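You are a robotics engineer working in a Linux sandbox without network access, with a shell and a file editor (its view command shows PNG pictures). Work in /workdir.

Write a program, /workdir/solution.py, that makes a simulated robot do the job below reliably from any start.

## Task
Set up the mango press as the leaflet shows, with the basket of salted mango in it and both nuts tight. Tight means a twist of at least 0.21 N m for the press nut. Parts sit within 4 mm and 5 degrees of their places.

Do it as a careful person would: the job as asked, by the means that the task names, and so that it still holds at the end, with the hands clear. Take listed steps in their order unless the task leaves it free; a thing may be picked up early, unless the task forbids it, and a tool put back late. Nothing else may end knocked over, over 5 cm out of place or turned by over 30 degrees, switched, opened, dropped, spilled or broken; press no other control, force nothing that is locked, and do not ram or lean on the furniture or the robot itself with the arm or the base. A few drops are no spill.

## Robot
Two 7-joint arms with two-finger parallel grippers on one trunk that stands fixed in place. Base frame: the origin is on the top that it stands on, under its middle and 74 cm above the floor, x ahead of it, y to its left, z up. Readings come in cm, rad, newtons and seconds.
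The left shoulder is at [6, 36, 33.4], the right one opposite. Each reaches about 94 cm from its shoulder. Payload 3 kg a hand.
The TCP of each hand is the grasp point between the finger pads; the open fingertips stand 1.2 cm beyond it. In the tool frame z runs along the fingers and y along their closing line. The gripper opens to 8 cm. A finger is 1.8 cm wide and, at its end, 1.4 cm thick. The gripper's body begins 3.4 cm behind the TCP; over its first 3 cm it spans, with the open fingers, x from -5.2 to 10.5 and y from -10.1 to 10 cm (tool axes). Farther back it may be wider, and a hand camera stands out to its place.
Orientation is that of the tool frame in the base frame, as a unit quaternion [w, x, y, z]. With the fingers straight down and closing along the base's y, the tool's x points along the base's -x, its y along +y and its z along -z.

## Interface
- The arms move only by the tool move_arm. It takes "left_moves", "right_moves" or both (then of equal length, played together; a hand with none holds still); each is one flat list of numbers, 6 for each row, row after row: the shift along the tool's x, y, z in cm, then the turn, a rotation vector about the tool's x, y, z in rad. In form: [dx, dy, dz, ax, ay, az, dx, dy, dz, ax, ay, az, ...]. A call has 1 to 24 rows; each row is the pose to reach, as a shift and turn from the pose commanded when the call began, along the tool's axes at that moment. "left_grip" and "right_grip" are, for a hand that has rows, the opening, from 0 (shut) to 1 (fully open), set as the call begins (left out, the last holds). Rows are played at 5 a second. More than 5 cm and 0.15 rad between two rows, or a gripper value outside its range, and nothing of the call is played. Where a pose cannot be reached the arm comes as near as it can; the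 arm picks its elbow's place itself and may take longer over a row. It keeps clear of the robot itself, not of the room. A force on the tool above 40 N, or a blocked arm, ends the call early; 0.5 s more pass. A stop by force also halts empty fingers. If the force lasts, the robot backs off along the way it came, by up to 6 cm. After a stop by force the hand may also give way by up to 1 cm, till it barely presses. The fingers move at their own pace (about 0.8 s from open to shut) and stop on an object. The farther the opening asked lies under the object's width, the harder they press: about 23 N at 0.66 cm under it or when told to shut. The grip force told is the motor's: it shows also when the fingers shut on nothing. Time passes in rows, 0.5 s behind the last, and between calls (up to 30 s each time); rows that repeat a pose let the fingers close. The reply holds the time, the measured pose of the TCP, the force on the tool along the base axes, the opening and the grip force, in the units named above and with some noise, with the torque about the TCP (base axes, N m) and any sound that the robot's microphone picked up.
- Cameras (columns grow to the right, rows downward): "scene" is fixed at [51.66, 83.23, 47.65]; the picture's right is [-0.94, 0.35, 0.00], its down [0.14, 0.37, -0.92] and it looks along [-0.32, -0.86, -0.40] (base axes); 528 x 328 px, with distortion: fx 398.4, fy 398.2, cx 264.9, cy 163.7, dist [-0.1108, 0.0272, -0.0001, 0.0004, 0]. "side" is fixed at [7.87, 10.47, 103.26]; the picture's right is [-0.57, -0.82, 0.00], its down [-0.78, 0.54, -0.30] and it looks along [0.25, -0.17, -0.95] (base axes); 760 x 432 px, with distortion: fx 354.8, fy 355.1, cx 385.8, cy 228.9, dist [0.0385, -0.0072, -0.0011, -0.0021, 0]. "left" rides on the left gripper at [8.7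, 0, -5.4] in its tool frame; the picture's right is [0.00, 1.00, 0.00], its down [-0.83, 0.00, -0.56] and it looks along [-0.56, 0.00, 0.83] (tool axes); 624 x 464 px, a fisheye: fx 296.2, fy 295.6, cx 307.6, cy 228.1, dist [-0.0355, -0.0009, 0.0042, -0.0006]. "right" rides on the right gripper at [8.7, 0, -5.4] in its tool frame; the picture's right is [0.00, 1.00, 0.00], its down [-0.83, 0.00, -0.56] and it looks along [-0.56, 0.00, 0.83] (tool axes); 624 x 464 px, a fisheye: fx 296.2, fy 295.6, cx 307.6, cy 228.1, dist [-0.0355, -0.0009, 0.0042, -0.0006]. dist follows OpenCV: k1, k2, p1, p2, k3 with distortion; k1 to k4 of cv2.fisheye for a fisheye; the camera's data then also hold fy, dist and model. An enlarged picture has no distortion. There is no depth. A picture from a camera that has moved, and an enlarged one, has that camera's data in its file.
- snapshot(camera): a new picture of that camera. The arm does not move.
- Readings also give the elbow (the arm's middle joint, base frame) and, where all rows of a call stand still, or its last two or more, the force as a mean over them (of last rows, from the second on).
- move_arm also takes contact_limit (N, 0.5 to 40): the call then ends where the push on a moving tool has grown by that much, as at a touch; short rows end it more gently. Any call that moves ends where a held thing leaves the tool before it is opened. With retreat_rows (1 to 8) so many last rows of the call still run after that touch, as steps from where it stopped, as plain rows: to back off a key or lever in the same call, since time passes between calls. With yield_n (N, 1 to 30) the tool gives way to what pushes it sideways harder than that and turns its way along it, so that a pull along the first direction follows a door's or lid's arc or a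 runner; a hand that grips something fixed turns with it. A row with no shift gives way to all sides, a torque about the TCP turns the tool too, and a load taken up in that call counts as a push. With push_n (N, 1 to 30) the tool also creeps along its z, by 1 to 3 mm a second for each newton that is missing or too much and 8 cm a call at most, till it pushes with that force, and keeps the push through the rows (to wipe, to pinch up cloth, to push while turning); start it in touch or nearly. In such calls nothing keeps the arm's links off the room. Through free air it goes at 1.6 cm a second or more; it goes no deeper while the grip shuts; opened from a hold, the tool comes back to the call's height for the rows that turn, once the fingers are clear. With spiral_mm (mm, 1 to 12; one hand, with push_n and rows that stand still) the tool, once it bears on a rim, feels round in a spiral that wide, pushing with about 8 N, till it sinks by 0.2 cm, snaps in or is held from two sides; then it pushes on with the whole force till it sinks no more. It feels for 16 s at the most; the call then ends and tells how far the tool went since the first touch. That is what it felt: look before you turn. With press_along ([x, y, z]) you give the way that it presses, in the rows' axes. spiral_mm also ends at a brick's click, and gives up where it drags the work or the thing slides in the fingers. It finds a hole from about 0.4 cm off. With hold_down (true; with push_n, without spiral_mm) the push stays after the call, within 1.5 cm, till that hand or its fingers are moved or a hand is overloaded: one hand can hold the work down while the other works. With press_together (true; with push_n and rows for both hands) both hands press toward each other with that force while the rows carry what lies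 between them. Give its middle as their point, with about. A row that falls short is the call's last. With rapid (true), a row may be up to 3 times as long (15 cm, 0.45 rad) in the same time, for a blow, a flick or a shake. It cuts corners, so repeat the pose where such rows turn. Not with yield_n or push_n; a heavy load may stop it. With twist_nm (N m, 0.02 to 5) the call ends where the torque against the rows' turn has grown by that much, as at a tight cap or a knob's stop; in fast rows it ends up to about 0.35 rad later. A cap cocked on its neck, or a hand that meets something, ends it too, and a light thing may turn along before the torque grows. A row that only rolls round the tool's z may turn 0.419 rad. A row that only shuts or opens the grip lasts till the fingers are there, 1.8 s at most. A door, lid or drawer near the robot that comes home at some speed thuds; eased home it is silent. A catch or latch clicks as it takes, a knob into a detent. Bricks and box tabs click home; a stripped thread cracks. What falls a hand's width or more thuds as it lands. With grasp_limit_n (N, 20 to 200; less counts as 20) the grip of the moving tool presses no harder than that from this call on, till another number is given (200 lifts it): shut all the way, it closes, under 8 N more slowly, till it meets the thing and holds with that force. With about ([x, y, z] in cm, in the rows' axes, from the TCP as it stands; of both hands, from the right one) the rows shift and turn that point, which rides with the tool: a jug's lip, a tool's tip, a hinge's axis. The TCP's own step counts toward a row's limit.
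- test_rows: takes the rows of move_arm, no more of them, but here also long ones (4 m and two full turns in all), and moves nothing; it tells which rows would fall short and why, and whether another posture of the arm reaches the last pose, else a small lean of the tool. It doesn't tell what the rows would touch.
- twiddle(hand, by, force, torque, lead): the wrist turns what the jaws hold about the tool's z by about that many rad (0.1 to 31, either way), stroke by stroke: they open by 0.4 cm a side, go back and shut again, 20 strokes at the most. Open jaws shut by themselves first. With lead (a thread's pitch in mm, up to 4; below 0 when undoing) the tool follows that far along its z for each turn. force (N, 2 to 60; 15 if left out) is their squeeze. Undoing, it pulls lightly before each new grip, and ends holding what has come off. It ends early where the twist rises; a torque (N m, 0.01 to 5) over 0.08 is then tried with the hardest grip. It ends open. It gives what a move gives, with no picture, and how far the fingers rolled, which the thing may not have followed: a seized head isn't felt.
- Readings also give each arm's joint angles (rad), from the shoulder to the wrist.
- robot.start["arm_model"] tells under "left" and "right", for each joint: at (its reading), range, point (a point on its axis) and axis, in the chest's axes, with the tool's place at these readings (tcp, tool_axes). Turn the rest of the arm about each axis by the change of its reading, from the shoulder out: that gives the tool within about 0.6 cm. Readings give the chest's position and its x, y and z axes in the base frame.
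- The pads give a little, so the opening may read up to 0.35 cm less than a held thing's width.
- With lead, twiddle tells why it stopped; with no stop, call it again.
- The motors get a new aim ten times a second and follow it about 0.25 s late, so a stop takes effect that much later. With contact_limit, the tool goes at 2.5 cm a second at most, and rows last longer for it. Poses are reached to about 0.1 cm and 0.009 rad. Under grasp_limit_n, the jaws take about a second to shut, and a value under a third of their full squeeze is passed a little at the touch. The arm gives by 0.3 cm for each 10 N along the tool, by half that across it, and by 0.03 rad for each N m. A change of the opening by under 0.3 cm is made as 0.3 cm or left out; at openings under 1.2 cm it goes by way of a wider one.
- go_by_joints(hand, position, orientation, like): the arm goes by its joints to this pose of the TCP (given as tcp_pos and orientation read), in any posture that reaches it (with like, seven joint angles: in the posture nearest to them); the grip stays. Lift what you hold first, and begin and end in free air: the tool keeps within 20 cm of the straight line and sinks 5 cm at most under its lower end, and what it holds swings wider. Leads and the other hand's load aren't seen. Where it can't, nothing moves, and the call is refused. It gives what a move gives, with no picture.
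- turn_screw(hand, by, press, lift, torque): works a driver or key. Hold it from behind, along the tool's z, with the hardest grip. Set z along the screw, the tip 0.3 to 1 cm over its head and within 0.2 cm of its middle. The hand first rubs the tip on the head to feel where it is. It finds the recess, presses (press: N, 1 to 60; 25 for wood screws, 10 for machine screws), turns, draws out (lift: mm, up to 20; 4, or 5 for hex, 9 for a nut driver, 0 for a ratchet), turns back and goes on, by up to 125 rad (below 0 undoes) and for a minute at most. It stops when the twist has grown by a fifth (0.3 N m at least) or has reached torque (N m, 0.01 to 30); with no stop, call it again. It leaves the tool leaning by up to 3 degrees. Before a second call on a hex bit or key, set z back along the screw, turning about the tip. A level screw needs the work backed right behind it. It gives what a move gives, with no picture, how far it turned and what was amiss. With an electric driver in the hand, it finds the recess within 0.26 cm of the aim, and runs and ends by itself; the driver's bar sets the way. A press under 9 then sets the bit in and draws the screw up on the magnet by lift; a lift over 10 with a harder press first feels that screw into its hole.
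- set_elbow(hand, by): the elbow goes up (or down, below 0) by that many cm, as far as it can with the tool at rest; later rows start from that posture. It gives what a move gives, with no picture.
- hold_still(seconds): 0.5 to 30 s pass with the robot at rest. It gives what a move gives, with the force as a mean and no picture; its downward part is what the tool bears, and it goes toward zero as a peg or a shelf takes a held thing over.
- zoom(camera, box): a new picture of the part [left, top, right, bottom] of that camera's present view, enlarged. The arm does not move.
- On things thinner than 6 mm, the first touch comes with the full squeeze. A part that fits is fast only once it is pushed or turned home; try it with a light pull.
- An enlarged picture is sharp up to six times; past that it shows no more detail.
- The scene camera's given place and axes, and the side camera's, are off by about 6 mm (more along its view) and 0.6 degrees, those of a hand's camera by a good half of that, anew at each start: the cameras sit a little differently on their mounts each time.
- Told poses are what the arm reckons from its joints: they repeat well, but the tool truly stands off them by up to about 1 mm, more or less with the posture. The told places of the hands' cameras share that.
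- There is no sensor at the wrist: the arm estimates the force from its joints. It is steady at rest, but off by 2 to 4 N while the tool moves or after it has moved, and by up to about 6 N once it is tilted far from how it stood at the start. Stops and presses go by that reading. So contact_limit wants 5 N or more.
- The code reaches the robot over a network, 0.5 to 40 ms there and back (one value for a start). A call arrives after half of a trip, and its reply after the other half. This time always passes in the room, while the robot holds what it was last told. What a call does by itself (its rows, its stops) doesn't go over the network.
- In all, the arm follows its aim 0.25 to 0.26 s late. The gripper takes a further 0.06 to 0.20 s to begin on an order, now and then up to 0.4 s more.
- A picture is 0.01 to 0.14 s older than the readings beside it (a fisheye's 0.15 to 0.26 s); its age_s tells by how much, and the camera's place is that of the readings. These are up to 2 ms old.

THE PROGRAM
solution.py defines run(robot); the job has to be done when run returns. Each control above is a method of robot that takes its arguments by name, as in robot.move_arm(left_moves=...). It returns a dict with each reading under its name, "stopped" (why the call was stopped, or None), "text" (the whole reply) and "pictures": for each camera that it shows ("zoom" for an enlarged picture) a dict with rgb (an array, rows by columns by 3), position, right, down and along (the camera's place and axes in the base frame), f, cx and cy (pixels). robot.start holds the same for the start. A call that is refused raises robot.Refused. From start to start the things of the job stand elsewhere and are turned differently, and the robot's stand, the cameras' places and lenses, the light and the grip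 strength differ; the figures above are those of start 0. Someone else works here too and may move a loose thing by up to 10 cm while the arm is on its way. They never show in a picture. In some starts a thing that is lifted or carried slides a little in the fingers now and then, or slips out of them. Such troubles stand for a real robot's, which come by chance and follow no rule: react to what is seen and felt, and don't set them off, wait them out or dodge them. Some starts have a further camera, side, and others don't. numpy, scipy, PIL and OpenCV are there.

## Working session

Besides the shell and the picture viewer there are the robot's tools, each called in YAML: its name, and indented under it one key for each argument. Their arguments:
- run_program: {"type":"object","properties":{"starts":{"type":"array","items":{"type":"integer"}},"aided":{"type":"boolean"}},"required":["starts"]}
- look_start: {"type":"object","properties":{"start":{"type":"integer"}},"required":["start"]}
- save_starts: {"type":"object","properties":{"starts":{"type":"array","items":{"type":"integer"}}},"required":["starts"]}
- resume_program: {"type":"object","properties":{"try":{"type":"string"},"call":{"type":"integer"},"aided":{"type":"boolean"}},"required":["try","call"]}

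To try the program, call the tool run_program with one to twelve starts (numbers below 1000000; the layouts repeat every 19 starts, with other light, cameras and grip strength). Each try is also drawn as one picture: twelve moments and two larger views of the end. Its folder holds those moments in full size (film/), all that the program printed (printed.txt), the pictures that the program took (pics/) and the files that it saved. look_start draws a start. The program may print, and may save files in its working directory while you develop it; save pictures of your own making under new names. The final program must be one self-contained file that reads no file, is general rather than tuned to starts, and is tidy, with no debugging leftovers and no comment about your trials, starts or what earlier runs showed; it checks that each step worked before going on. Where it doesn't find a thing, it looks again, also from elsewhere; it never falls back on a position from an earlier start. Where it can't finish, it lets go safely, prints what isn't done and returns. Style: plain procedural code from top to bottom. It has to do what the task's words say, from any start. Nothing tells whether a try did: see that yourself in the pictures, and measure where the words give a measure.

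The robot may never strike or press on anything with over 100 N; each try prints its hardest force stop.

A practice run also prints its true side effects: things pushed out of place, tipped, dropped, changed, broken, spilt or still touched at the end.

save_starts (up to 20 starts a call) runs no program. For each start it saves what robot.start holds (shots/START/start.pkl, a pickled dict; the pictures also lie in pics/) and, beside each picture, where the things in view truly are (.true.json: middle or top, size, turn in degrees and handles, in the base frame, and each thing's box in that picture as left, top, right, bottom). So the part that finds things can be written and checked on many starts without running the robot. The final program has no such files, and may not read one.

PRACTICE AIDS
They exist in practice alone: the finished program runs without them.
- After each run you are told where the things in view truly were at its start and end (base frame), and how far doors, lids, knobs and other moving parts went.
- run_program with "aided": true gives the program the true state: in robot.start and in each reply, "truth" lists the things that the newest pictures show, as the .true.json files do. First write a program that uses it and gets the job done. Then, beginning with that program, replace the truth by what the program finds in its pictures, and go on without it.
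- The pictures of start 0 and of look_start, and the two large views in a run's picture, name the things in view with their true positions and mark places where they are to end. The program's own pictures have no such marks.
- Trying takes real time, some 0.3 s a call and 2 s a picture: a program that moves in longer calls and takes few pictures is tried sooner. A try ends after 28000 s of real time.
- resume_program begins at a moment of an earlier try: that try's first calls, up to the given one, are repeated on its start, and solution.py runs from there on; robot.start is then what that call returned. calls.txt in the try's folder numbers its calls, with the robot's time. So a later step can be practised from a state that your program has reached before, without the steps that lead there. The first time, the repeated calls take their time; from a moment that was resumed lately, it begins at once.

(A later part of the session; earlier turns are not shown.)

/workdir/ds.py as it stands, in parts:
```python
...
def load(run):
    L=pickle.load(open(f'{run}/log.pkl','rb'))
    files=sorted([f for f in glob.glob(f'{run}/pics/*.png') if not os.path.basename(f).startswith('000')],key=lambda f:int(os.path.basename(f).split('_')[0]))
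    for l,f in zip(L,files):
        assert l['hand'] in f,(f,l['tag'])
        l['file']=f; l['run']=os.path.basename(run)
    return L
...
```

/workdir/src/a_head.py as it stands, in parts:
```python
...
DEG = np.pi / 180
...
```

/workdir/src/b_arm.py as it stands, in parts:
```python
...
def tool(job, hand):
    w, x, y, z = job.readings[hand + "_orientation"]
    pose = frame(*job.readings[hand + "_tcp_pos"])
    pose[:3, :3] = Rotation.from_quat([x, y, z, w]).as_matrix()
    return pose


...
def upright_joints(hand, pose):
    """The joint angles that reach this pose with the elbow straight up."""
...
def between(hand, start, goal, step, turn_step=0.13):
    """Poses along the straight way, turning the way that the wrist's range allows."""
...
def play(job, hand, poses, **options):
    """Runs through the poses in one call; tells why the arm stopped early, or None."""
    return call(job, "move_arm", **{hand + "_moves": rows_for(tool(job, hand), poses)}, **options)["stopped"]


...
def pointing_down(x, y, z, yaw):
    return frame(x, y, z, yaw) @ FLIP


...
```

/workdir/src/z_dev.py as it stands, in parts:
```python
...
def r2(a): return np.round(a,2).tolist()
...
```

```bash
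cd /workdir && cat src/d_job.py
```

```text
# ---------------------------------------------------------------- finding the way about

def survey(job, inward=0):
    """Both hands look along the board, each from its own end."""
    for hand in (job.hand, other(job.hand)):
        vantage = pointing_down(44, (27 - inward) * SIDE[hand], 34, -90 * DEG * SIDE[hand])
        must(travel(job, hand, vantage), "going to look at the board")
    return [look(job, hand) for hand in HANDS]


def tune_camera(job, hand, first_view):
    """Looks at the bed from three more sides and learns how this hand's camera sits."""
    views = [first_view]
    for yaw, z, ahead in ((30, 22, 1), (-60, 30, -2), (-150, 22, 1)):
        vantage = job.bed @ pointing_down(0, 0, z - BOARD_TOP, yaw * DEG * SIDE[hand]) @ frame(ahead)
        if go_to(job, [(hand, [vantage])]):
            views.append(look(job, hand))
    mount, bed, board, support = calibrate(views, job.bed, job.board)
    if len(views) < 3 or support < 0.55:
        return False
    job.mount[hand], job.bed, job.board = job.mount[hand] @ mount, bed, board
    first_view.eye = first_view.eye @ mount
    return True


def get_bearings(job):
    """Finds the board and the bed and tunes both cameras. Gives two views of the board."""
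    for hand in HANDS:
        must(rise(job, hand, 34, 3.0), "raising the hands")
    for inward in (0, 7, -5):
        views = survey(job, inward)
        job.board = find_base(views, "board")
        if job.board is None:
            continue
        for hand, view in zip(HANDS, views):
            job.white[hand] = view.white = board_colour(view, job.board)
        job.bed = find_base(views, "bed")
        if job.bed is not None and tune_camera(job, "right", views[1]) and tune_camera(job, "left", views[0]):
            return views
    raise Trouble("the press bed was not found")


def overlaps(name, pose, things):
    """Whether a part at this pose would take up room that one of those things has."""
    feet, sky = apply(pose, top_face(name)) * [1, 1, 0], frame(*pose[:2, 3], 1000)
    return any(behind(feet, sky, SHAPES[kind], there, 0).mean() > (0.05 if kind == name else 0.25)
               for kind, there in things)


def take_stock(job, views):
    """Lists the loose parts that these views show. Tells whether all of them showed well."""
    job.loose, complete = [], True
    for name in ("basket", "plate", "bar", "dish", "block", "nut"):
        wanted = (2 if name == "nut" else 1) - sum(name == built for built, _ in job.built)
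        hits = [hit for view in views if wanted for hit in find(job, view, name, standing(job) + job.loose)]
        for pose, sure in sorted(hits, key=lambda hit: -hit[1]):
            if wanted and sure > SURE and not overlaps(name, pose, job.loose):
                job.loose.append((name, pose))
                wanted -= 1
                complete &= sure > SURE + 0.08
        complete &= not wanted
    return complete


def search(job, views):
    """Takes stock, and looks from further places as long as a part is missing."""
    for x, y, yaw in ((2, -17, 0), (2, 17, 0), (0, -8, -90), (0, 8, 90)):
        if take_stock(job, views):
            return
        vantage = job.board @ pointing_down(x, y, 30, yaw * DEG)
        hands = sorted(HANDS, key=lambda hand: awkwardness(hand, vantage, 8, obstacles(job)))
        hand = go_to(job, [(hand, [vantage]) for hand in hands])
        if hand:
            views = views + [look(job, hand)]
    take_stock(job, views)


def place_of(job, name):
    """Where a loose part of this kind was last seen; if nowhere, the hands look for it anew."""
    if all(name != loose for loose, _ in job.loose):
        search(job, survey(job))
    for loose, pose in job.loose:
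        if name == loose:
            return pose
    raise Trouble(f"the {name} was not found")


# ---------------------------------------------------------------- picking up

def aim_grasp(job, plan):
    """Looks at the part from where the hand is and lays the grasp on it."""
    name, place = plan.name, place_of(job, plan.name)
    view = look(job, plan.hand)
    job.loose = [thing for thing in job.loose if thing[1] is not place]
    screens = standing(job) + job.loose
    pose, sure = locate(job, view, name, place, screens, 0.25)
    for elsewhere, surer in find(job, view, name, screens):
        if surer > sure + 0.1 and not overlaps(name, elsewhere, job.loose):
            pose, sure = elsewhere, surer
    if sure < SURE:
        raise Trouble(f"the {name} is no longer where it was")
    if np.dot(pose[:, 0], place[:, 0]) < 0:
        pose = pose @ frame(yaw=np.pi)
    job.loose.insert(0, (name, pose))
    if apart(pose, place) > 0.7 or np.linalg.norm(turn_of(pose @ inverse(place))) > 5 * DEG:
        raise Trouble(f"the {name} has been moved")
    plan.grasp = pose @ inverse(place) @ plan.grasp


def go_down(job, plan, goal):
    stopped = move(job, plan.hand, goal, 0.5, contact_limit=9) or settle(job, plan.hand, goal)
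    if stopped:
        job.loose = []
    must(stopped, f"reaching for the {plan.name}")


def grips(job, hand, name):
    width = PARTS[name].width
    return max(0.04, width - 0.5) < opening(job, hand) < width + 0.4


def pick_up(job, name, seat):
    """Takes the part up, right way round, and gives the plan for carrying it to its seat."""
    part, place = PARTS[name], place_of(job, name)
    plan = choose(job, name, rightings(job, name, place) if on_its_side(place) else carries(job, name, place, seat))
    hand = plan.hand
    job.tried.append(plan)
    must(travel(job, hand, drawn_back(plan.grasp, carry_height(name))), f"going to the {name}")
    set_jaws(job, hand, free_width(name))
    aim_grasp(job, plan)
    go_down(job, plan, plan.grasp @ frame(z=part.grip - part.height - 2.5))
    aim_grasp(job, plan)
    go_down(job, plan, plan.grasp)
    job.carried, plan.place = plan, job.loose.pop(0)[1]
    set_jaws(job, hand, 0)
    if not grips(job, hand, name):
        raise Trouble(f"the fingers did not close on the {name}")
    job.tried.clear()
    if on_its_side(place):
        stand_up(job, plan)
        raise Trouble(f"the {name} lay on its side")
    must(rise(job, hand, carry_height(name), 1.5), f"lifting the {name}")
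    if name == "nut" and is_upturned(look(job, hand), plan.hold):
        turn_over(job, plan)
        raise Trouble("the nut lay upside down")
    return plan


def stand_up(job, plan):
    """Lifts a lying part a little and turns it till it will drop onto its foot when let go."""
    for pose in (plan.grasp, plan.rest):
        must(move(job, plan.hand, drawn_back(pose, pose[2, 3] + 2), 0.5), f"standing the {plan.name} up")
    plan.grasp, plan.place = plan.rest, frame(*plan.rest[:2, 3], BOARD_TOP)


def free_spot(job, hand, hold):
    """A plan to stand the held nut on a clear part of the board."""
    points = obstacles(job)
    places = [job.board @ frame(x, y * SIDE[hand], BOARD_TOP, yaw * DEG)
              for x, y, yaw in product((-3, 3), (19, 24), (-45, 0, 45))]
    place = min(places, key=lambda place: awkwardness(hand, place @ inverse(hold), free_width("nut"), points))
    return Record(name="nut", hand=hand, hold=hold, place=place, grasp=place @ inverse(hold))


def turn_over(job, plan):
    """Passes an upturned nut to the other hand, which takes it from the far side.

    The hands meet level and face to face over the press, with their fingers crosswise.
    """
    giver, taker, width = plan.hand, other(plan.hand), free_width("nut")
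    spin, last_joint = {"left": 135 * DEG, "right": -45 * DEG}, {"left": 1.43, "right": -0.14}
    holds = {giver: plan.hold, taker: frame(z=0.3) @ FLIP}
    meets = {hand: nudge([40, 0, 34, -SIDE[hand] * 90 * DEG, 0, 0]) @ frame(yaw=spin[hand]) @ inverse(holds[hand])
             for hand in HANDS}
    waits = {hand: pointing_down(44, 20 * SIDE[hand], 34, 0) for hand in HANDS}
    set_jaws(job, taker, width)
    stopped = rise(job, giver, 30)
    for hand in (giver, taker):
        level = [0.3, -0.3, 0.0, 2.77, 1.7, 1.45, last_joint[hand]]
        stopped = stopped or travel(job, hand, waits[hand]) or swing_to(job, hand, meets[hand] @ frame(z=-9), level)
    for hand in (giver, taker):
        stopped = stopped or move(job, hand, meets[hand], 0.5, contact_limit=9) or settle(job, hand, meets[hand])
    if not stopped:
        set_jaws(job, taker, 0)
        if grips(job, taker, "nut"):
            job.hand, job.carried = taker, free_spot(job, taker, frame(z=PARTS["nut"].height) @ holds[taker])
        set_jaws(job, other(job.hand), width)
    for hand in (other(job.hand), job.hand):
        if tilt_of(tool(job, hand)) > 45 * DEG:
            move(job, hand, meets[hand] @ frame(z=-9), 1.0)
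            swing_to(job, hand, waits[hand], upright_joints(hand, waits[hand]))
    take_turn(job, job.hand)


def put_back(job, plan):
    """Takes the held part back to where it stood, or else straight down till it rests."""
    hand, here, stopped = plan.hand, tool(job, plan.hand), None
    if apart(here, drawn_back(plan.grasp, here[2, 3])) > 1:
        height = max(carry_height(plan.name) + 3, here[2, 3])
        stopped = move(job, hand, at_height(here, height), 1.0) or move(job, hand, drawn_back(plan.grasp, height), 2.0)
    if not stopped:
        move(job, hand, frame(z=-0.1) @ plan.grasp, 0.5, contact_limit=8)
    elif "left the tool" not in stopped:
        move(job, hand, at_height(tool(job, hand), plan.grasp[2, 3]), 0.5, contact_limit=8)


def let_go(job):
    """Puts back what the working hand still holds, and takes the hand up."""
    plan, hand = job.carried, job.hand
    if plan:
        call(job, "hold_still", seconds=1.5)
        if opening(job, hand) > 0.04 and np.linalg.norm((tool(job, hand) - plan.grasp)[:3, 3]) > 0.5:
            put_back(job, plan)
        set_jaws(job, hand, free_width(plan.name))
        job.carried = None
        job.loose.insert(0, (plan.name, plan.place))
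    rise(job, hand, TRAVEL)


# ---------------------------------------------------------------- building

def tool_for(job, plan, foot):
    """Where the tool has to be for the held part to stand over its seat with its foot at this height."""
    return frame(z=foot - PARTS[plan.name].seat) @ job.bed @ plan.seat @ inverse(plan.hold)


def measure_hold(plan, view, least):
    """Notes how the part lies in the fingers, if the fit has that support. Tells whether it has."""
    hold, support = see_held(view, plan.name, plan.hold)
    if support > least:
        plan.grasp, plan.hold = plan.grasp @ plan.hold @ inverse(hold), hold
    return support > least


def check_hold(job, plan):
    """Makes sure that the part is in the fingers and fit to be set down. Gives the picture."""
    view = look(job, plan.hand)
    held = opening(job, plan.hand) > 0.04 and measure_hold(plan, view, SURE)
    if not held or tilt_of(inverse(plan.first_hold) @ plan.hold) > 12 * DEG:
        raise Trouble(f"the {plan.name} does not lie in the fingers as it should")
    return view


def lift_clear(job, plan, foot):
    """Lifts the held part to this height and levels it, till it shows level there."""
    for _ in range(3):
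        part = tool(job, plan.hand) @ plan.hold
        level = frame(*part[:2, 3], foot, yaw_of(part))
        must(move(job, plan.hand, level @ inverse(plan.hold), 1.0), f"lifting the {plan.name}")
        if tilt_of(check_hold(job, plan).tool @ plan.hold) < 3 * DEG:
            return
    raise Trouble(f"the {plan.name} hangs crooked")


def line_up(job, plan):
    """Measures the held part and the press in one picture. Tells how far the press has moved."""
    view, before = check_hold(job, plan), job.bed
    if not track_press(job, view, [(plan.name, view.tool @ plan.hold)]):
        raise Trouble("the press cannot be made out")
    return apart(job.bed, before)


def is_home(job, plan):
    """Whether the held part has come down to its seat. The press may hide much of it by now."""
    measure_hold(plan, look(job, plan.hand), 0.45)
    return (tool(job, plan.hand) @ plan.hold)[2, 3] < PARTS[plan.name].seat + 0.3


def lower_home(job, plan):
    """Carries the part over its seat and lowers it till it rests there."""
    name, hand, part = plan.name, plan.hand, PARTS[plan.name]
    doing, high, low = f"bringing the {name} to the press", carry_height(name) - part.grip, part.entry + 0.8
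    # The bar would hide the press from the camera, so it halts beside it for the pictures.
    beside = frame(6.0 if name == "bar" else 0)
    for attempt in range(4):
        lift_clear(job, plan, high)
        must(move(job, hand, beside @ tool_for(job, plan, high), 2.5), doing)
        line_up(job, plan)
        must(move(job, hand, beside @ tool_for(job, plan, high), 1.0), doing)
        if (move(job, hand, beside @ tool_for(job, plan, low), 0.5, contact_limit=9) or line_up(job, plan) > 0.5
                or move(job, hand, tool_for(job, plan, low), 0.5, contact_limit=9)):
            continue
        must(settle(job, hand, tool_for(job, plan, part.entry + 0.4)), doing)
        move(job, hand, tool_for(job, plan, part.seat - 0.35), 0.2, contact_limit=8)
        if is_home(job, plan):
            return
        if attempt and tilt_of(tool(job, hand) @ plan.hold) < 3 * DEG:
            down = [float(value) for value in -tool(job, hand)[2, :3]]
            call(job, "move_arm", **{hand + "_moves": [0.0] * 12}, push_n=7, spiral_mm=3, press_along=down)
            if is_home(job, plan):
                return
    raise Trouble(f"the {name} did not go into its place")


def set_down(job, plan):
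    lower_home(job, plan)
    set_jaws(job, plan.hand, PARTS[plan.name].width + 1.2)
    job.carried = None
    must(rise(job, plan.hand, max(TRAVEL, tool(job, plan.hand)[2, 3] + 5)), f"leaving the {plan.name}")


def sits_well(job, name, seat):
    """Whether the part shows on its seat, from where the hand is or else from two other sides."""
    if shows_seated(job, look(job, job.hand), name, seat):
        return True
    for yaw in (50, -50):
        vantage = pointing_down(*(job.bed @ seat)[:2, 3], TRAVEL + 3, yaw * DEG)
        hand = go_to(job, [(hand, [vantage]) for hand in (job.hand, other(job.hand))])
        if hand and shows_seated(job, look(job, hand), name, seat):
            return True
    return False


# ---------------------------------------------------------------- tightening

def nut_approach(job, hand, seat, yaw=0.0):
    """The tool's poses over the nut on its post and round it."""
    axis = job.bed @ seat
    yaw += azimuth(hand, axis) - SIDE[hand] * 60 * DEG
    return [pointing_down(*axis[:2, 3], z, yaw) for z in (TRAVEL, NUT_SEAT + 1.9)]


def reach_nut(job, hand, seat, yaw):
    """Lowers the open hand round the nut. The press stands loose and may creep, so it is measured each time."""
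    if not sits_well(job, "nut", seat):
        raise Trouble("the nut does not show on its post")
    above, grip = nut_approach(job, hand, seat, yaw)
    take_turn(job, hand)
    must(travel(job, hand, above) or move(job, hand, grip, 0.4, contact_limit=8) or settle(job, hand, grip),
         "reaching for the nut on its post")


def leave_nut(job, hand):
    set_jaws(job, hand, free_width("nut"))
    must(rise(job, hand, TRAVEL, 1.0) or unwind(job, hand), "leaving the nut")


def run_down(job, hand, seat, angle):
    """Turns the nut on by that angle. Tells whether the twist rose to that of a tight nut."""
    reach_nut(job, hand, seat, 0.0)
    stopped = call(job, "twiddle", hand=hand, by=angle, lead=PITCH_MM, torque=TIGHT_NM)["stopped"] or ""
    leave_nut(job, hand)
    return "twist" in stopped


def stroke(job, hand, seat, yaw, angle, step, **options):
    """Turns the nut with one grip, taken at that yaw; tells why the hand stopped early, or None."""
    reach_nut(job, hand, seat, yaw)
    set_jaws(job, hand, 0, force=30)
    stopped = roll(job, hand, angle, step, **options) if grips(job, hand, "nut") else "the fingers missed it"
    leave_nut(job, hand)
    return stopped


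def feels_tight(job, hand, seat, yaw):
    """Whether a slow stroke meets the twist of a tight nut."""
    return "torque" in (stroke(job, hand, seat, yaw, 0.8, 0.1, twist_nm=TIGHT_NM) or "")


def snug_up(job, hand, seat):
    """Adds a margin with quick strokes, which pass on more twist than slow ones before the pads slip."""
    for yaw in np.arange(6) * 0.17:
        must(stroke(job, hand, seat, yaw, 2.0, 0.41), "snugging the nut up")


def tighten(job, start):
    """Screws the nut down from the top of its post till it is felt tight. Gives its pose there."""
    seat = at_height(start, NUT_SEAT - BOARD_TOP)
    hand = go_to(job, [(hand, nut_approach(job, hand, seat)) for hand in (job.hand, other(job.hand))])
    if not hand:
        raise Trouble("neither hand can get at the nut on its post")
    set_jaws(job, hand, free_width("nut"))
    for pose in (start, (start + seat) / 2):
        run_down(job, hand, pose, 17.5)
    if not any(run_down(job, hand, seat, 7.0) or feels_tight(job, hand, seat, yaw) for yaw in np.arange(8) * 0.1):
        raise Trouble("the nut did not come down tight")
    snug_up(job, hand, seat)
    if not sits_well(job, "nut", seat):
        raise Trouble("the nut does not show on its seat")
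    return seat


# ---------------------------------------------------------------- the job

def build(job, name, y):
    """Puts one part on the press, with fresh tries where something goes wrong."""
    seat, brought = frame(0, y, PARTS[name].seat - BOARD_TOP, 90 * DEG), False
    for tries_left in range(15, -1, -1):
        try:
            if not (brought and sits_well(job, name, seat)):
                plan = pick_up(job, name, seat)
                brought = True
                set_down(job, plan)
                if not sits_well(job, name, seat):
                    raise Trouble(f"the {name} does not sit in its place")
            job.built.append((name, tighten(job, seat) if name == "nut" else seat))
            return
        except Trouble as trouble:
            if not tries_left:
                raise
            print(f"Trying the {name} again: {trouble}.")
            if brought or job.carried:
                job.upset = name
            let_go(job)


def run(robot):
    # loose and built list the parts on the table and on the press, tried the grasps that failed,
    # carried is the plan of the part in the hand, and upset names a part that may have fallen.
    job = Record(robot=robot, readings=robot.start, hand="left",
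                 mount={hand: np.eye(4) for hand in HANDS}, white={hand: np.ones(3) for hand in HANDS},
                 board=None, bed=None, loose=[], built=[], tried=[], carried=None, upset=None)
    steps = [("dish", 0), ("basket", 0), ("plate", 0), ("block", 0), ("bar", 0), ("nut", POST), ("nut", -POST)]
    try:
        search(job, get_bearings(job))
        for name, y in steps:
            build(job, name, y)
        print("The mango press is set up, and both nuts are tight.")
    except Trouble as trouble:
        let_go(job)
        print(f"Stopped: {trouble}. Not done: {', '.join(name for name, _ in steps[len(job.built):])}.")
    travel(job, job.hand, aside(job.hand))
```

```bash
cd /workdir && ls runs/053_start89 && cat runs/053_start89/calls.txt | cut -c1-600 && cat runs/053_start89/printed.txt | head -30; cat src/z_dev.py
```

```text
calls.txt
film
film.png
log.txt
pics
printed.txt
solution.py
1 1.0 s move_arm
2 3.3 s move_arm
3 4.6 s move_arm
4 7.9 s move_arm
5 10.2 s move_arm
6 11.5 s move_arm
Stopped: while going to look at the board: stopped in row 9 (right hand): the arm was blocked (forearm on something outside). Not done: dish, basket, plate, block, bar, nut, nut.


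# ==== DEV HOOKS
import pickle, time
NAMES={'brine dish':'dish','mango basket':'basket','pressing plate':'plate','pressure block':'block','press bar':'bar','press nut':'nut','press bed':'bed'}
LOG=[]; STATE=Record(job=None,truth=None,worst=0)
def say(*a):
    with open('log.txt','a') as f: print(f"[{STATE.job.readings['time_s']:.0f} p{len(LOG)}]",*a,file=f)
def r2(a): return np.round(a,2).tolist()
_call=call
def call(job,control,**a):
    STATE.job=job
    before=job.readings.get(a.get('hand','')+'_elbow')
    r=_call(job,control,**a)
    if r.get('truth'): STATE.truth=r['truth']
    if 'right_elbow' in r and job.board is not None:
        gap=r['right_elbow'][1]-job.board[1,3]+52
        if gap<4: say('ELBOW gap',round(gap,1),r['right_elbow'],r['right_tcp_pos'])
    if 'text' not in r: say('  stop REFUSED',r['stopped'][:200]); return r
    if control=='test_rows' and 'fall short' in r['text']: say('  no:',r['text'][:110].replace('\n',' '))
    if control=='twiddle': say('twiddle',a,r.get('fingers rolled'),r.get('strokes'),r['stopped'],r[a['hand']+'_tcp_pos'],r[a['hand']+'_wrist_force'],r[a['hand']+'_wrist_torque'])
    elif r['stopped']: say('  stop',control,r['stopped'][:110],r.get(job.hand+'_tcp_pos'),r.get(job.hand+'_wrist_force'))
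    if a.get(job.hand+'_grip')==0: say('  grip',r[job.hand+'_gripper_force'],r[job.hand+'_opening'])
    if 'spiral_mm' in a or control in('go_by_joints','set_elbow'): say(control,a if 'spiral_mm' in a else (a['hand'],before,r[a['hand']+'_elbow'],r2(r[a['hand']+'_joint angles'])),r['text'][-300:].replace('\n',' ') if 'spiral_mm' in a else '')
    for line in r['text'].split('\n'):
        if line.lower().startswith(('sound','heard')): say('SOUND',line)
    return r
_look=look
def look(job,hand):
    STATE.truth=None; v=_look(job,hand); T=[]
    for t in STATE.truth or []:
        if t['name'] in NAMES:
            n=NAMES[t['name']]; c=t['centre']
            T.append((n,frame(c[0],c[1],c[2]-t['size'][2]/2 if n!='bed' else 0.8,(t['yaw']+(90 if n=='bed' else 0))*DEG),t['tilt']))
    import sys
    LOG.append(dict(tag=sys._getframe(1).f_code.co_name,hand=hand,pic={k:x for k,x in v.lens.items() if k!='rgb'},tool=v.tool,opening=opening(job,hand),T=T,bed=job.bed,board=job.board,built=list(job.built),loose=list(job.loose),mount=job.mount[hand],time=job.readings['time_s'],plan=job.carried and dict(vars(job.carried))))
    pickle.dump(LOG,open('log.pkl','wb')); v.T=T
    return v
def off(view,name,pose):
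    c=[(p,t) for n,p,t in view.T if n==name]
    if not c: return ''
    p,t=min(c,key=lambda a:np.linalg.norm(a[0][:3,3]-pose[:3,3])); return f"err {r2((pose-p)[:3,3])} tilt {t} yaw {yaw_of(p)/DEG:.0f}"
def hook(name,show):
    f=globals()[name]
    def g(*a,**k):
        r=f(*a,**k); show(r,*a,**k); return r
    globals()[name]=g
hook('calibrate',lambda r,*a:say('calib',r2(r[0][:3,3]),r2(r[1][:2,3]),r2(r[2][:2,3]),round(r[3],2)))
hook('take_stock',lambda r,job,views:say('stock',r,[(n,r2(p[:3,3])) for n,p in job.loose]))
hook('choose',lambda c,job,name,ways:say('PLAN',name,c.hand,r2(c.grasp[:3,3]),round(yaw_of(c.grasp@FLIP)/DEG),'->',round(yaw_of(c.rest@FLIP)/DEG),'lean',round(tilt_of(c.grasp)/DEG),'cost',round(c.cost,1),'room',round(clearance(c.hand,c.grasp,free_width(name),obstacles(job,place_of(job,name))),1)))
hook('locate',lambda r,job,view,name,guess,screens,spread:spread==0.25 and say('  locate',name,r2(r[0][:3,3]),round(r[1],2),off(view,name,r[0])))
hook('see_held',lambda r,view,name,hold:say('  held',name,r2(r[0][:3,3]),r2(turn_of(r[0]@inverse(hold))/DEG),'foot',r2((view.tool@r[0])[2,3]),round(r[1],2),'open',LOG[-1]['opening'],off(view,name,view.tool@r[0])))
hook('fit_press',lambda r,job,view,guess,screens,spread:say('  press',r2(r[0][:3,3]),round(yaw_of(r[0])/DEG,1),round(r[1],2),off(view,'bed',r[0])))
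hook('refine',lambda r,view,name,pose,screens,spread,reach=8:spread[3]==0.02 and say('  seated',name,r2((inverse(pose)@r[0])[:3,3]),round(tilt_of(r[0])/DEG,1),round(r[1],2),off(view,name,r[0])))
_let_go=let_go
def let_go(job):
    import sys; say('LET GO',sys.exc_info()[1]); _let_go(job)

import os
if os.path.exists('/workdir/chaos.py'): exec(open('/workdir/chaos.py').read())


def after(name):
    f=globals()[name]
    def g(job,hand,grip,*a):
        r=f(job,hand,grip,*a)
        if STATE.truth is not None and (r or name=='snug_up'):
            v=look(job,hand); say('  after', 'seated nut',off(v,'nut',job.bed@grip),'bed',[(r2(p[:2,3]),round(yaw_of(p)/DEG)) for n,p,t in v.T if n=='bed'])
        return r
    globals()[name]=g
after('run_down'); after('snug_up'); after('feels_tight')


def watch(name):
    f=globals()[name]
    def g(job,hand,*a,**k):
        r=f(job,hand,*a,**k)
        q=job.readings; say('   ',name,hand,q[hand+'_tcp_pos'],round(yaw_of(tool(job,hand)@FLIP)/DEG),'open',q[hand+'_opening'],q[hand+'_wrist_force'],r)
        return r
    globals()[name]=g
if os.path.exists('/workdir/watch'):
    for n in('move','roll','set_jaws'): watch(n)
```

```bash
cd /workdir && ls shots | tr '\n' ' '; echo; python3 - <<'E'
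import pickle,glob,os,numpy as np
for d in sorted(glob.glob('shots/*'),key=lambda s:int(os.path.basename(s))):
    s=pickle.load(open(d+'/start.pkl','rb'))
    b=[t['centre'] for t in s.get('truth',[]) if t['name']=='press bed']
    print(os.path.basename(d),s['right_tcp_pos'],s['right_elbow'],s['right_joint angles'],'| L',s['left_tcp_pos'],s['left_elbow'])
E
cat runs/053_start89/log.txt
```

```text
0 1 10 11 12 13 14 15 16 17 18 2 3 4 5 6 7 8 9 
0 [66.39, -19.6, 35.15] [20.61, -32.51, 62.4] [0.197, 0.223, 0.075, 1.726, -0.017, 1.192, 0.278] | L [55.0, 22.8, 34.52] [9.89, 34.61, 65.79]
1 [66.47, -20.28, 31.15] [21.41, -32.5, 61.99] [0.176, 0.248, 0.084, 1.798, -0.023, 1.096, 0.269] | L [57.57, 38.29, 26.66] [13.81, 36.3, 65.09]
2 [58.86, -33.26, 31.5] [13.11, -35.58, 65.31] [0.038, -0.037, 0.014, 2.157, 0.0, 1.021, 0.051] | L [60.2, 19.74, 32.94] [15.6, 33.3, 64.51]
3 [54.73, -15.68, 26.36] [14.29, -32.59, 64.82] [0.312, 0.023, 0.082, 2.229, -0.002, 0.89, 0.394] | L [59.52, 27.55, 34.77] [13.22, 34.8, 65.2]
4 [54.07, -25.29, 30.69] [9.7, -34.79, 65.79] [0.138, -0.136, 0.08, 2.295, 0.012, 0.983, 0.209] | L [46.95, 24.07, 35.78] [1.48, 35.89, 65.81]
5 [50.71, -18.97, 30.04] [8.51, -34.5, 65.89] [0.262, -0.169, 0.099, 2.349, 0.021, 0.962, 0.347] | L [54.95, 18.14, 35.06] [10.9, 33.99, 65.6]
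6 [50.69, -21.18, 36.58] [5.7, -34.89, 66.0] [0.173, -0.258, 0.136, 2.264, 0.038, 1.134, 0.291] | L [63.09, 23.15, 31.36] [18.0, 33.6, 63.69]
7 [48.87, -20.98, 28.81] [6.11, -33.2, 65.89] [-0.019, -0.239, 0.349, 2.44, 0.101, 0.93, 0.258] | L [52.26, 20.0, 27.63] [10.52, 34.0, 65.69]
8 [60.25, -22.46, 31.77] [15.51, -33.7, 64.61] [0.162, 0.049, 0.084, 2.047, -0.005, 1.047, 0.246] | L [54.29, 31.97, 32.68] [8.41, 35.7, 66.0]
9 [43.72, -37.68, 29.13] [-1.21, -35.3, 65.3] [-0.068, -0.478, 0.023, 2.665, 0.012, 0.953, -0.056] | L [54.34, 6.21, 26.02] [16.0, 28.31, 63.51]
10 [56.72, -24.54, 28.69] [13.0, -34.3, 65.29] [0.12, -0.033, 0.099, 2.231, 0.005, 0.941, 0.216] | L [53.5, 19.34, 28.89] [11.2, 34.01, 65.61]
11 [64.51, -22.0, 36.47] [18.29, -33.38, 63.52] [0.154, 0.141, 0.087, 1.805, -0.014, 1.197, 0.243] | L [51.96, 20.83, 25.92] [10.71, 33.6, 65.6]
12 [52.43, -27.35, 34.9] [6.51, -35.21, 66.02] [0.084, -0.239, 0.094, 2.288, 0.026, 1.094, 0.164] | L [63.15, 28.94, 32.24] [17.1, 34.8, 64.11]
13 [55.58, -6.81, 26.58] [17.29, -29.81, 63.38] [0.45, 0.152, 0.084, 2.054, -0.017, 0.937, 0.545] | L [50.63, 44.13, 27.31] [7.6, 36.3, 66.01]
14 [64.09, -26.26, 30.49] [18.7, -34.2, 63.51] [0.096, 0.147, 0.073, 1.953, -0.012, 1.04, 0.175] | L [49.18, 28.62, 33.31] [3.5, 36.1, 66.0]
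15 [55.51, -37.0, 32.76] [9.5, -36.09, 65.9] [-0.021, -0.148, 0.0, 2.251, 0.0, 1.04, -0.019] | L [61.35, 19.31, 29.61] [17.7, 32.81, 63.71]
16 [52.89, -15.26, 26.7] [12.78, -32.89, 65.19] [0.328, -0.026, 0.087, 2.278, 0.003, 0.89, 0.414] | L [56.44, 27.05, 29.94] [12.01, 34.79, 65.51]
17 [46.51, -35.27, 29.61] [1.59, -35.8, 65.8] [-0.003, -0.391, 0.021, 2.578, 0.01, 0.956, 0.01] | L [54.66, 10.12, 29.01] [14.79, 31.41, 64.52]
18 [60.3, -19.13, 30.47] [16.61, -32.98, 64.19] [0.211, 0.089, 0.094, 2.032, -0.01, 1.023, 0.309] | L [48.44, 26.04, 26.66] [5.9, 34.29, 66.0]
[8 p0]   stop move_arm stopped in row 9 (right hand): the arm was blocked (forearm on something outside); the commanded pose is now t [43.97, 27.04, 34.0] [0.6, -0.8, -0.4]
[8 p0] LET GO while going to look at the board: stopped in row 9 (right hand): the arm was blocked (forearm on something outside)
```

save_starts:
  starts: [89,69,88,70]

```text
shots/89: start.pkl, pics/000_scene.true.json, pics/000_right.true.json, pics/000_left.true.json, pics/000_side.true.json
shots/69: start.pkl, pics/000_scene.true.json, pics/000_right.true.json, pics/000_left.true.json, pics/000_side.true.json
shots/88: start.pkl, pics/000_scene.true.json, pics/000_right.true.json, pics/000_left.true.json, pics/000_side.true.json
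shots/70: start.pkl, pics/000_scene.true.json, pics/000_right.true.json, pics/000_left.true.json, pics/000_side.true.json
```

```bash
cd /workdir && python3 - <<'E'
import pickle,glob,os,numpy as np,json
for n in (89,13,70,69,88):
    s=pickle.load(open(f'shots/{n}/start.pkl','rb'))
    t=json.load(open(f'shots/{n}/pics/000_scene.true.json'))
    t=t if isinstance(t,list) else t.get('things',t)
    print(n,s['right_tcp_pos'],s['right_orientation'],s['right_elbow'],s['right_joint angles'],'| L',s['left_tcp_pos'],s['left_elbow'],[x['centre'] for x in t if x['name']=='press bed'], s['chest position'])
E
cat > probe89.py <<'E'
E
sed -n 1,200p mkt.sh; cat mk.sh; cat probe.py
```

```text
89 [48.24, -5.14, 35.75] [0.0, 0.0, 1.0, 0.0] [11.69, -34.82, 65.49] [1.365, -0.122, -0.71, 2.108, -0.087, 1.127, 0.696] | L [49.14, 32.93, 30.82] [3.9, 35.9, 65.99] [[28.0, 3.3, 8.6]] [0.0, -0.0, 33.39]
13 [55.58, -6.81, 26.58] [0.0, 0.0, 1.0, 0.0] [17.29, -29.81, 63.38] [0.45, 0.152, 0.084, 2.054, -0.017, 0.937, 0.545] | L [50.63, 44.13, 27.31] [7.6, 36.3, 66.01] [[28.0, 3.3, 8.6]] [-0.0, 0.0, 33.4]
70 [55.72, -4.83, 32.75] [-0.002, 0.0, 1.0, 0.0] [16.4, -29.89, 63.81] [0.466, 0.122, 0.098, 1.927, -0.01, 1.096, 0.569] | L [55.65, 37.65, 28.56] [11.18, 36.31, 65.61] [[28.0, 3.3, 8.6]] [0.01, 0.01, 33.38]
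69 [49.81, -22.95, 34.12] [0.0, 0.0, 1.0, 0.0] [4.91, -34.9, 65.99] [0.136, -0.281, 0.145, 2.349, 0.045, 1.072, 0.253] | L [62.94, 17.65, 28.44] [19.6, 32.01, 62.8] [[33.0, 3.3, 8.6]] [0.0, -0.01, 33.4]
88 [61.19, -22.99, 31.14] [0.0, 0.0, 1.0, 0.0] [16.39, -33.79, 64.29] [0.14, 0.077, 0.094, 2.03, -0.009, 1.037, 0.236] | L [57.69, 20.67, 29.18] [14.4, 33.49, 64.88] [[33.0, 3.3, 8.6]] [-0.02, -0.01, 33.39]
#!/bin/bash
# mkt.sh test_name 'extra python line'
cd /workdir; (cat src/a_head.py src/b_arm.py src/c_vision.py src/d_job.py src/z_dev.py src/t_$1.py; echo "$2") > solution.py; python3 -c "import solution" && rm -rf __pycache__
#!/bin/bash
# mk.sh dev | final
cd /workdir; cat src/a_head.py src/b_arm.py src/c_vision.py src/d_job.py > solution.py
[ "$1" = dev ] && cat src/z_dev.py >> solution.py
python3 -c "import solution" && rm -rf __pycache__ && wc -l solution.py
def run(robot):
    s=robot.start
    print({k:v for k,v in s.items() if k.startswith(('left_','right_','stopped','time')) and 'joint' not in k and 'elbow' not in k})
    robot.hold_still(seconds=0.5)
    for cam in ('left','right','scene'):
        r=robot.snapshot(camera=cam)
    print([(t['name'],t['centre'],t['yaw'],t['tilt']) for t in r.get('truth',[]) if t['name'] in ('press bar','press nut','press bed','brine dish')])
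```

```bash
cd /workdir && rm probe89.py && cat > src/t_elb.py <<'E'


def run(robot):
    job = Record(robot=robot, readings=robot.start, hand="right", board=None)
    hand = "right"
    goal = pointing_down(44, -27, 34, 90 * DEG)
    def show(tag):
        q = job.readings; print(tag, q["right_tcp_pos"], q["right_elbow"], q["right_joint angles"], r2(upright_joints(hand, tool(job, hand))))
    show("start")
    for pose in between(hand, tool(job, hand), goal, 3.5):
        s = play(job, hand, [pose]); show(s)
        if s or job.readings["right_elbow"][1] < -44: break
E
./mkt.sh elb ''
```

```text
(no output)
```

run_program:
  starts: [89]
  aided: true

```text
start 89: the program ran to its end; ended at 4 s after 6 calls; force stops 0; side effects: none; picture: runs/055_start89/film.png
truly, at the start (base frame, cm): brine dish middle [33.2, 22.8, 2.1], turned -90.0 degrees; mango basket middle [33.8, -16.2, 4.3], turned -90.0 degrees; pressing plate middle [21.0, 21.8, 2.3], turned -90.0 degrees; pressure block middle [32.0, 32.7, 3.5], turned -116.0 degrees; press bar middle [18.8, -18.9, 1.6], turned -90.0 degrees; press nut middle [33.3, -26.8, 1.5], turned 42.0 degrees; press nut middle [17.1, -2.5, 1.5], turned -106.0 degrees; mango press leaflet middle [53.8, -8.0, 13.3], turned -89.0 degrees; press bed middle [28.0, 3.3, 8.6], turned -90.0 degrees; press work board middle [28.0, 3.3, 0.4], turned -90.0 degrees
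truly, at the end (base frame, cm): brine dish middle [33.2, 22.8, 2.1], turned -90.0 degrees; mango basket middle [33.8, -16.2, 4.3], turned -90.0 degrees; pressing plate middle [21.0, 21.8, 2.3], turned -90.0 degrees; pressure block middle [32.0, 32.7, 3.5], turned -116.0 degrees; press bar middle [18.8, -18.9, 1.6], turned -90.0 degrees; press nut middle [33.3, -26.8, 1.5], turned 42.0 degrees; press nut middle [17.1, -2.5, 1.5], turned -106.0 degrees; mango press leaflet middle [53.8, -8.0, 13.3], turned -89.0 degrees; press bed middle [28.0, 3.3, 8.6], turned -90.0 degrees; press work board middle [28.0, 3.3, 0.4], turned -90.0 degrees
start [48.24, -5.14, 35.75] [11.69, -34.82, 65.49] [1.365, -0.122, -0.71, 2.108, -0.087, 1.127, 0.696] [0.63, -0.09, 0.0, 2.11, 0.0, 1.12, 0.63]
None [47.89, -6.85, 35.66] [11.41, -36.49, 65.59] [1.354, -0.173, -0.712, 2.154, -0.126, 1.122, 0.583] [0.61, -0.13, 0.0, 2.16, 0.0, 1.12, 0.49]
None [47.56, -8.5, 35.41] [11.09, -38.01, 65.59] [1.344, -0.22, -0.717, 2.196, -0.162, 1.119, 0.466] [0.58, -0.16, 0.0, 2.2, 0.0, 1.11, 0.34]
None [47.25, -10.15, 35.33] [10.71, -39.6, 65.51] [1.333, -0.269, -0.724, 2.234, -0.197, 1.119, 0.353] [0.56, -0.2, 0.0, 2.24, 0.0, 1.1, 0.2]
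None [46.95, -11.92, 35.2] [10.3, -41.41, 65.31] [1.321, -0.321, -0.735, 2.272, -0.23, 1.117, 0.234] [0.53, -0.23, 0.0, 2.28, 0.0, 1.1, 0.05]
None [46.66, -13.46, 35.11] [10.31, -42.99, 65.0] [1.344, -0.368, -0.771, 2.297, -0.278, 1.136, 0.124] [0.51, -0.26, 0.0, 2.31, 0.0, 1.09, -0.1]
None [46.21, -15.24, 35.0] [9.7, -44.89, 64.6] [1.325, -0.429, -0.771, 2.339, -0.33, 1.14, 0.017] [0.48, -0.3, 0.0, 2.35, 0.0, 1.09, -0.25]
```

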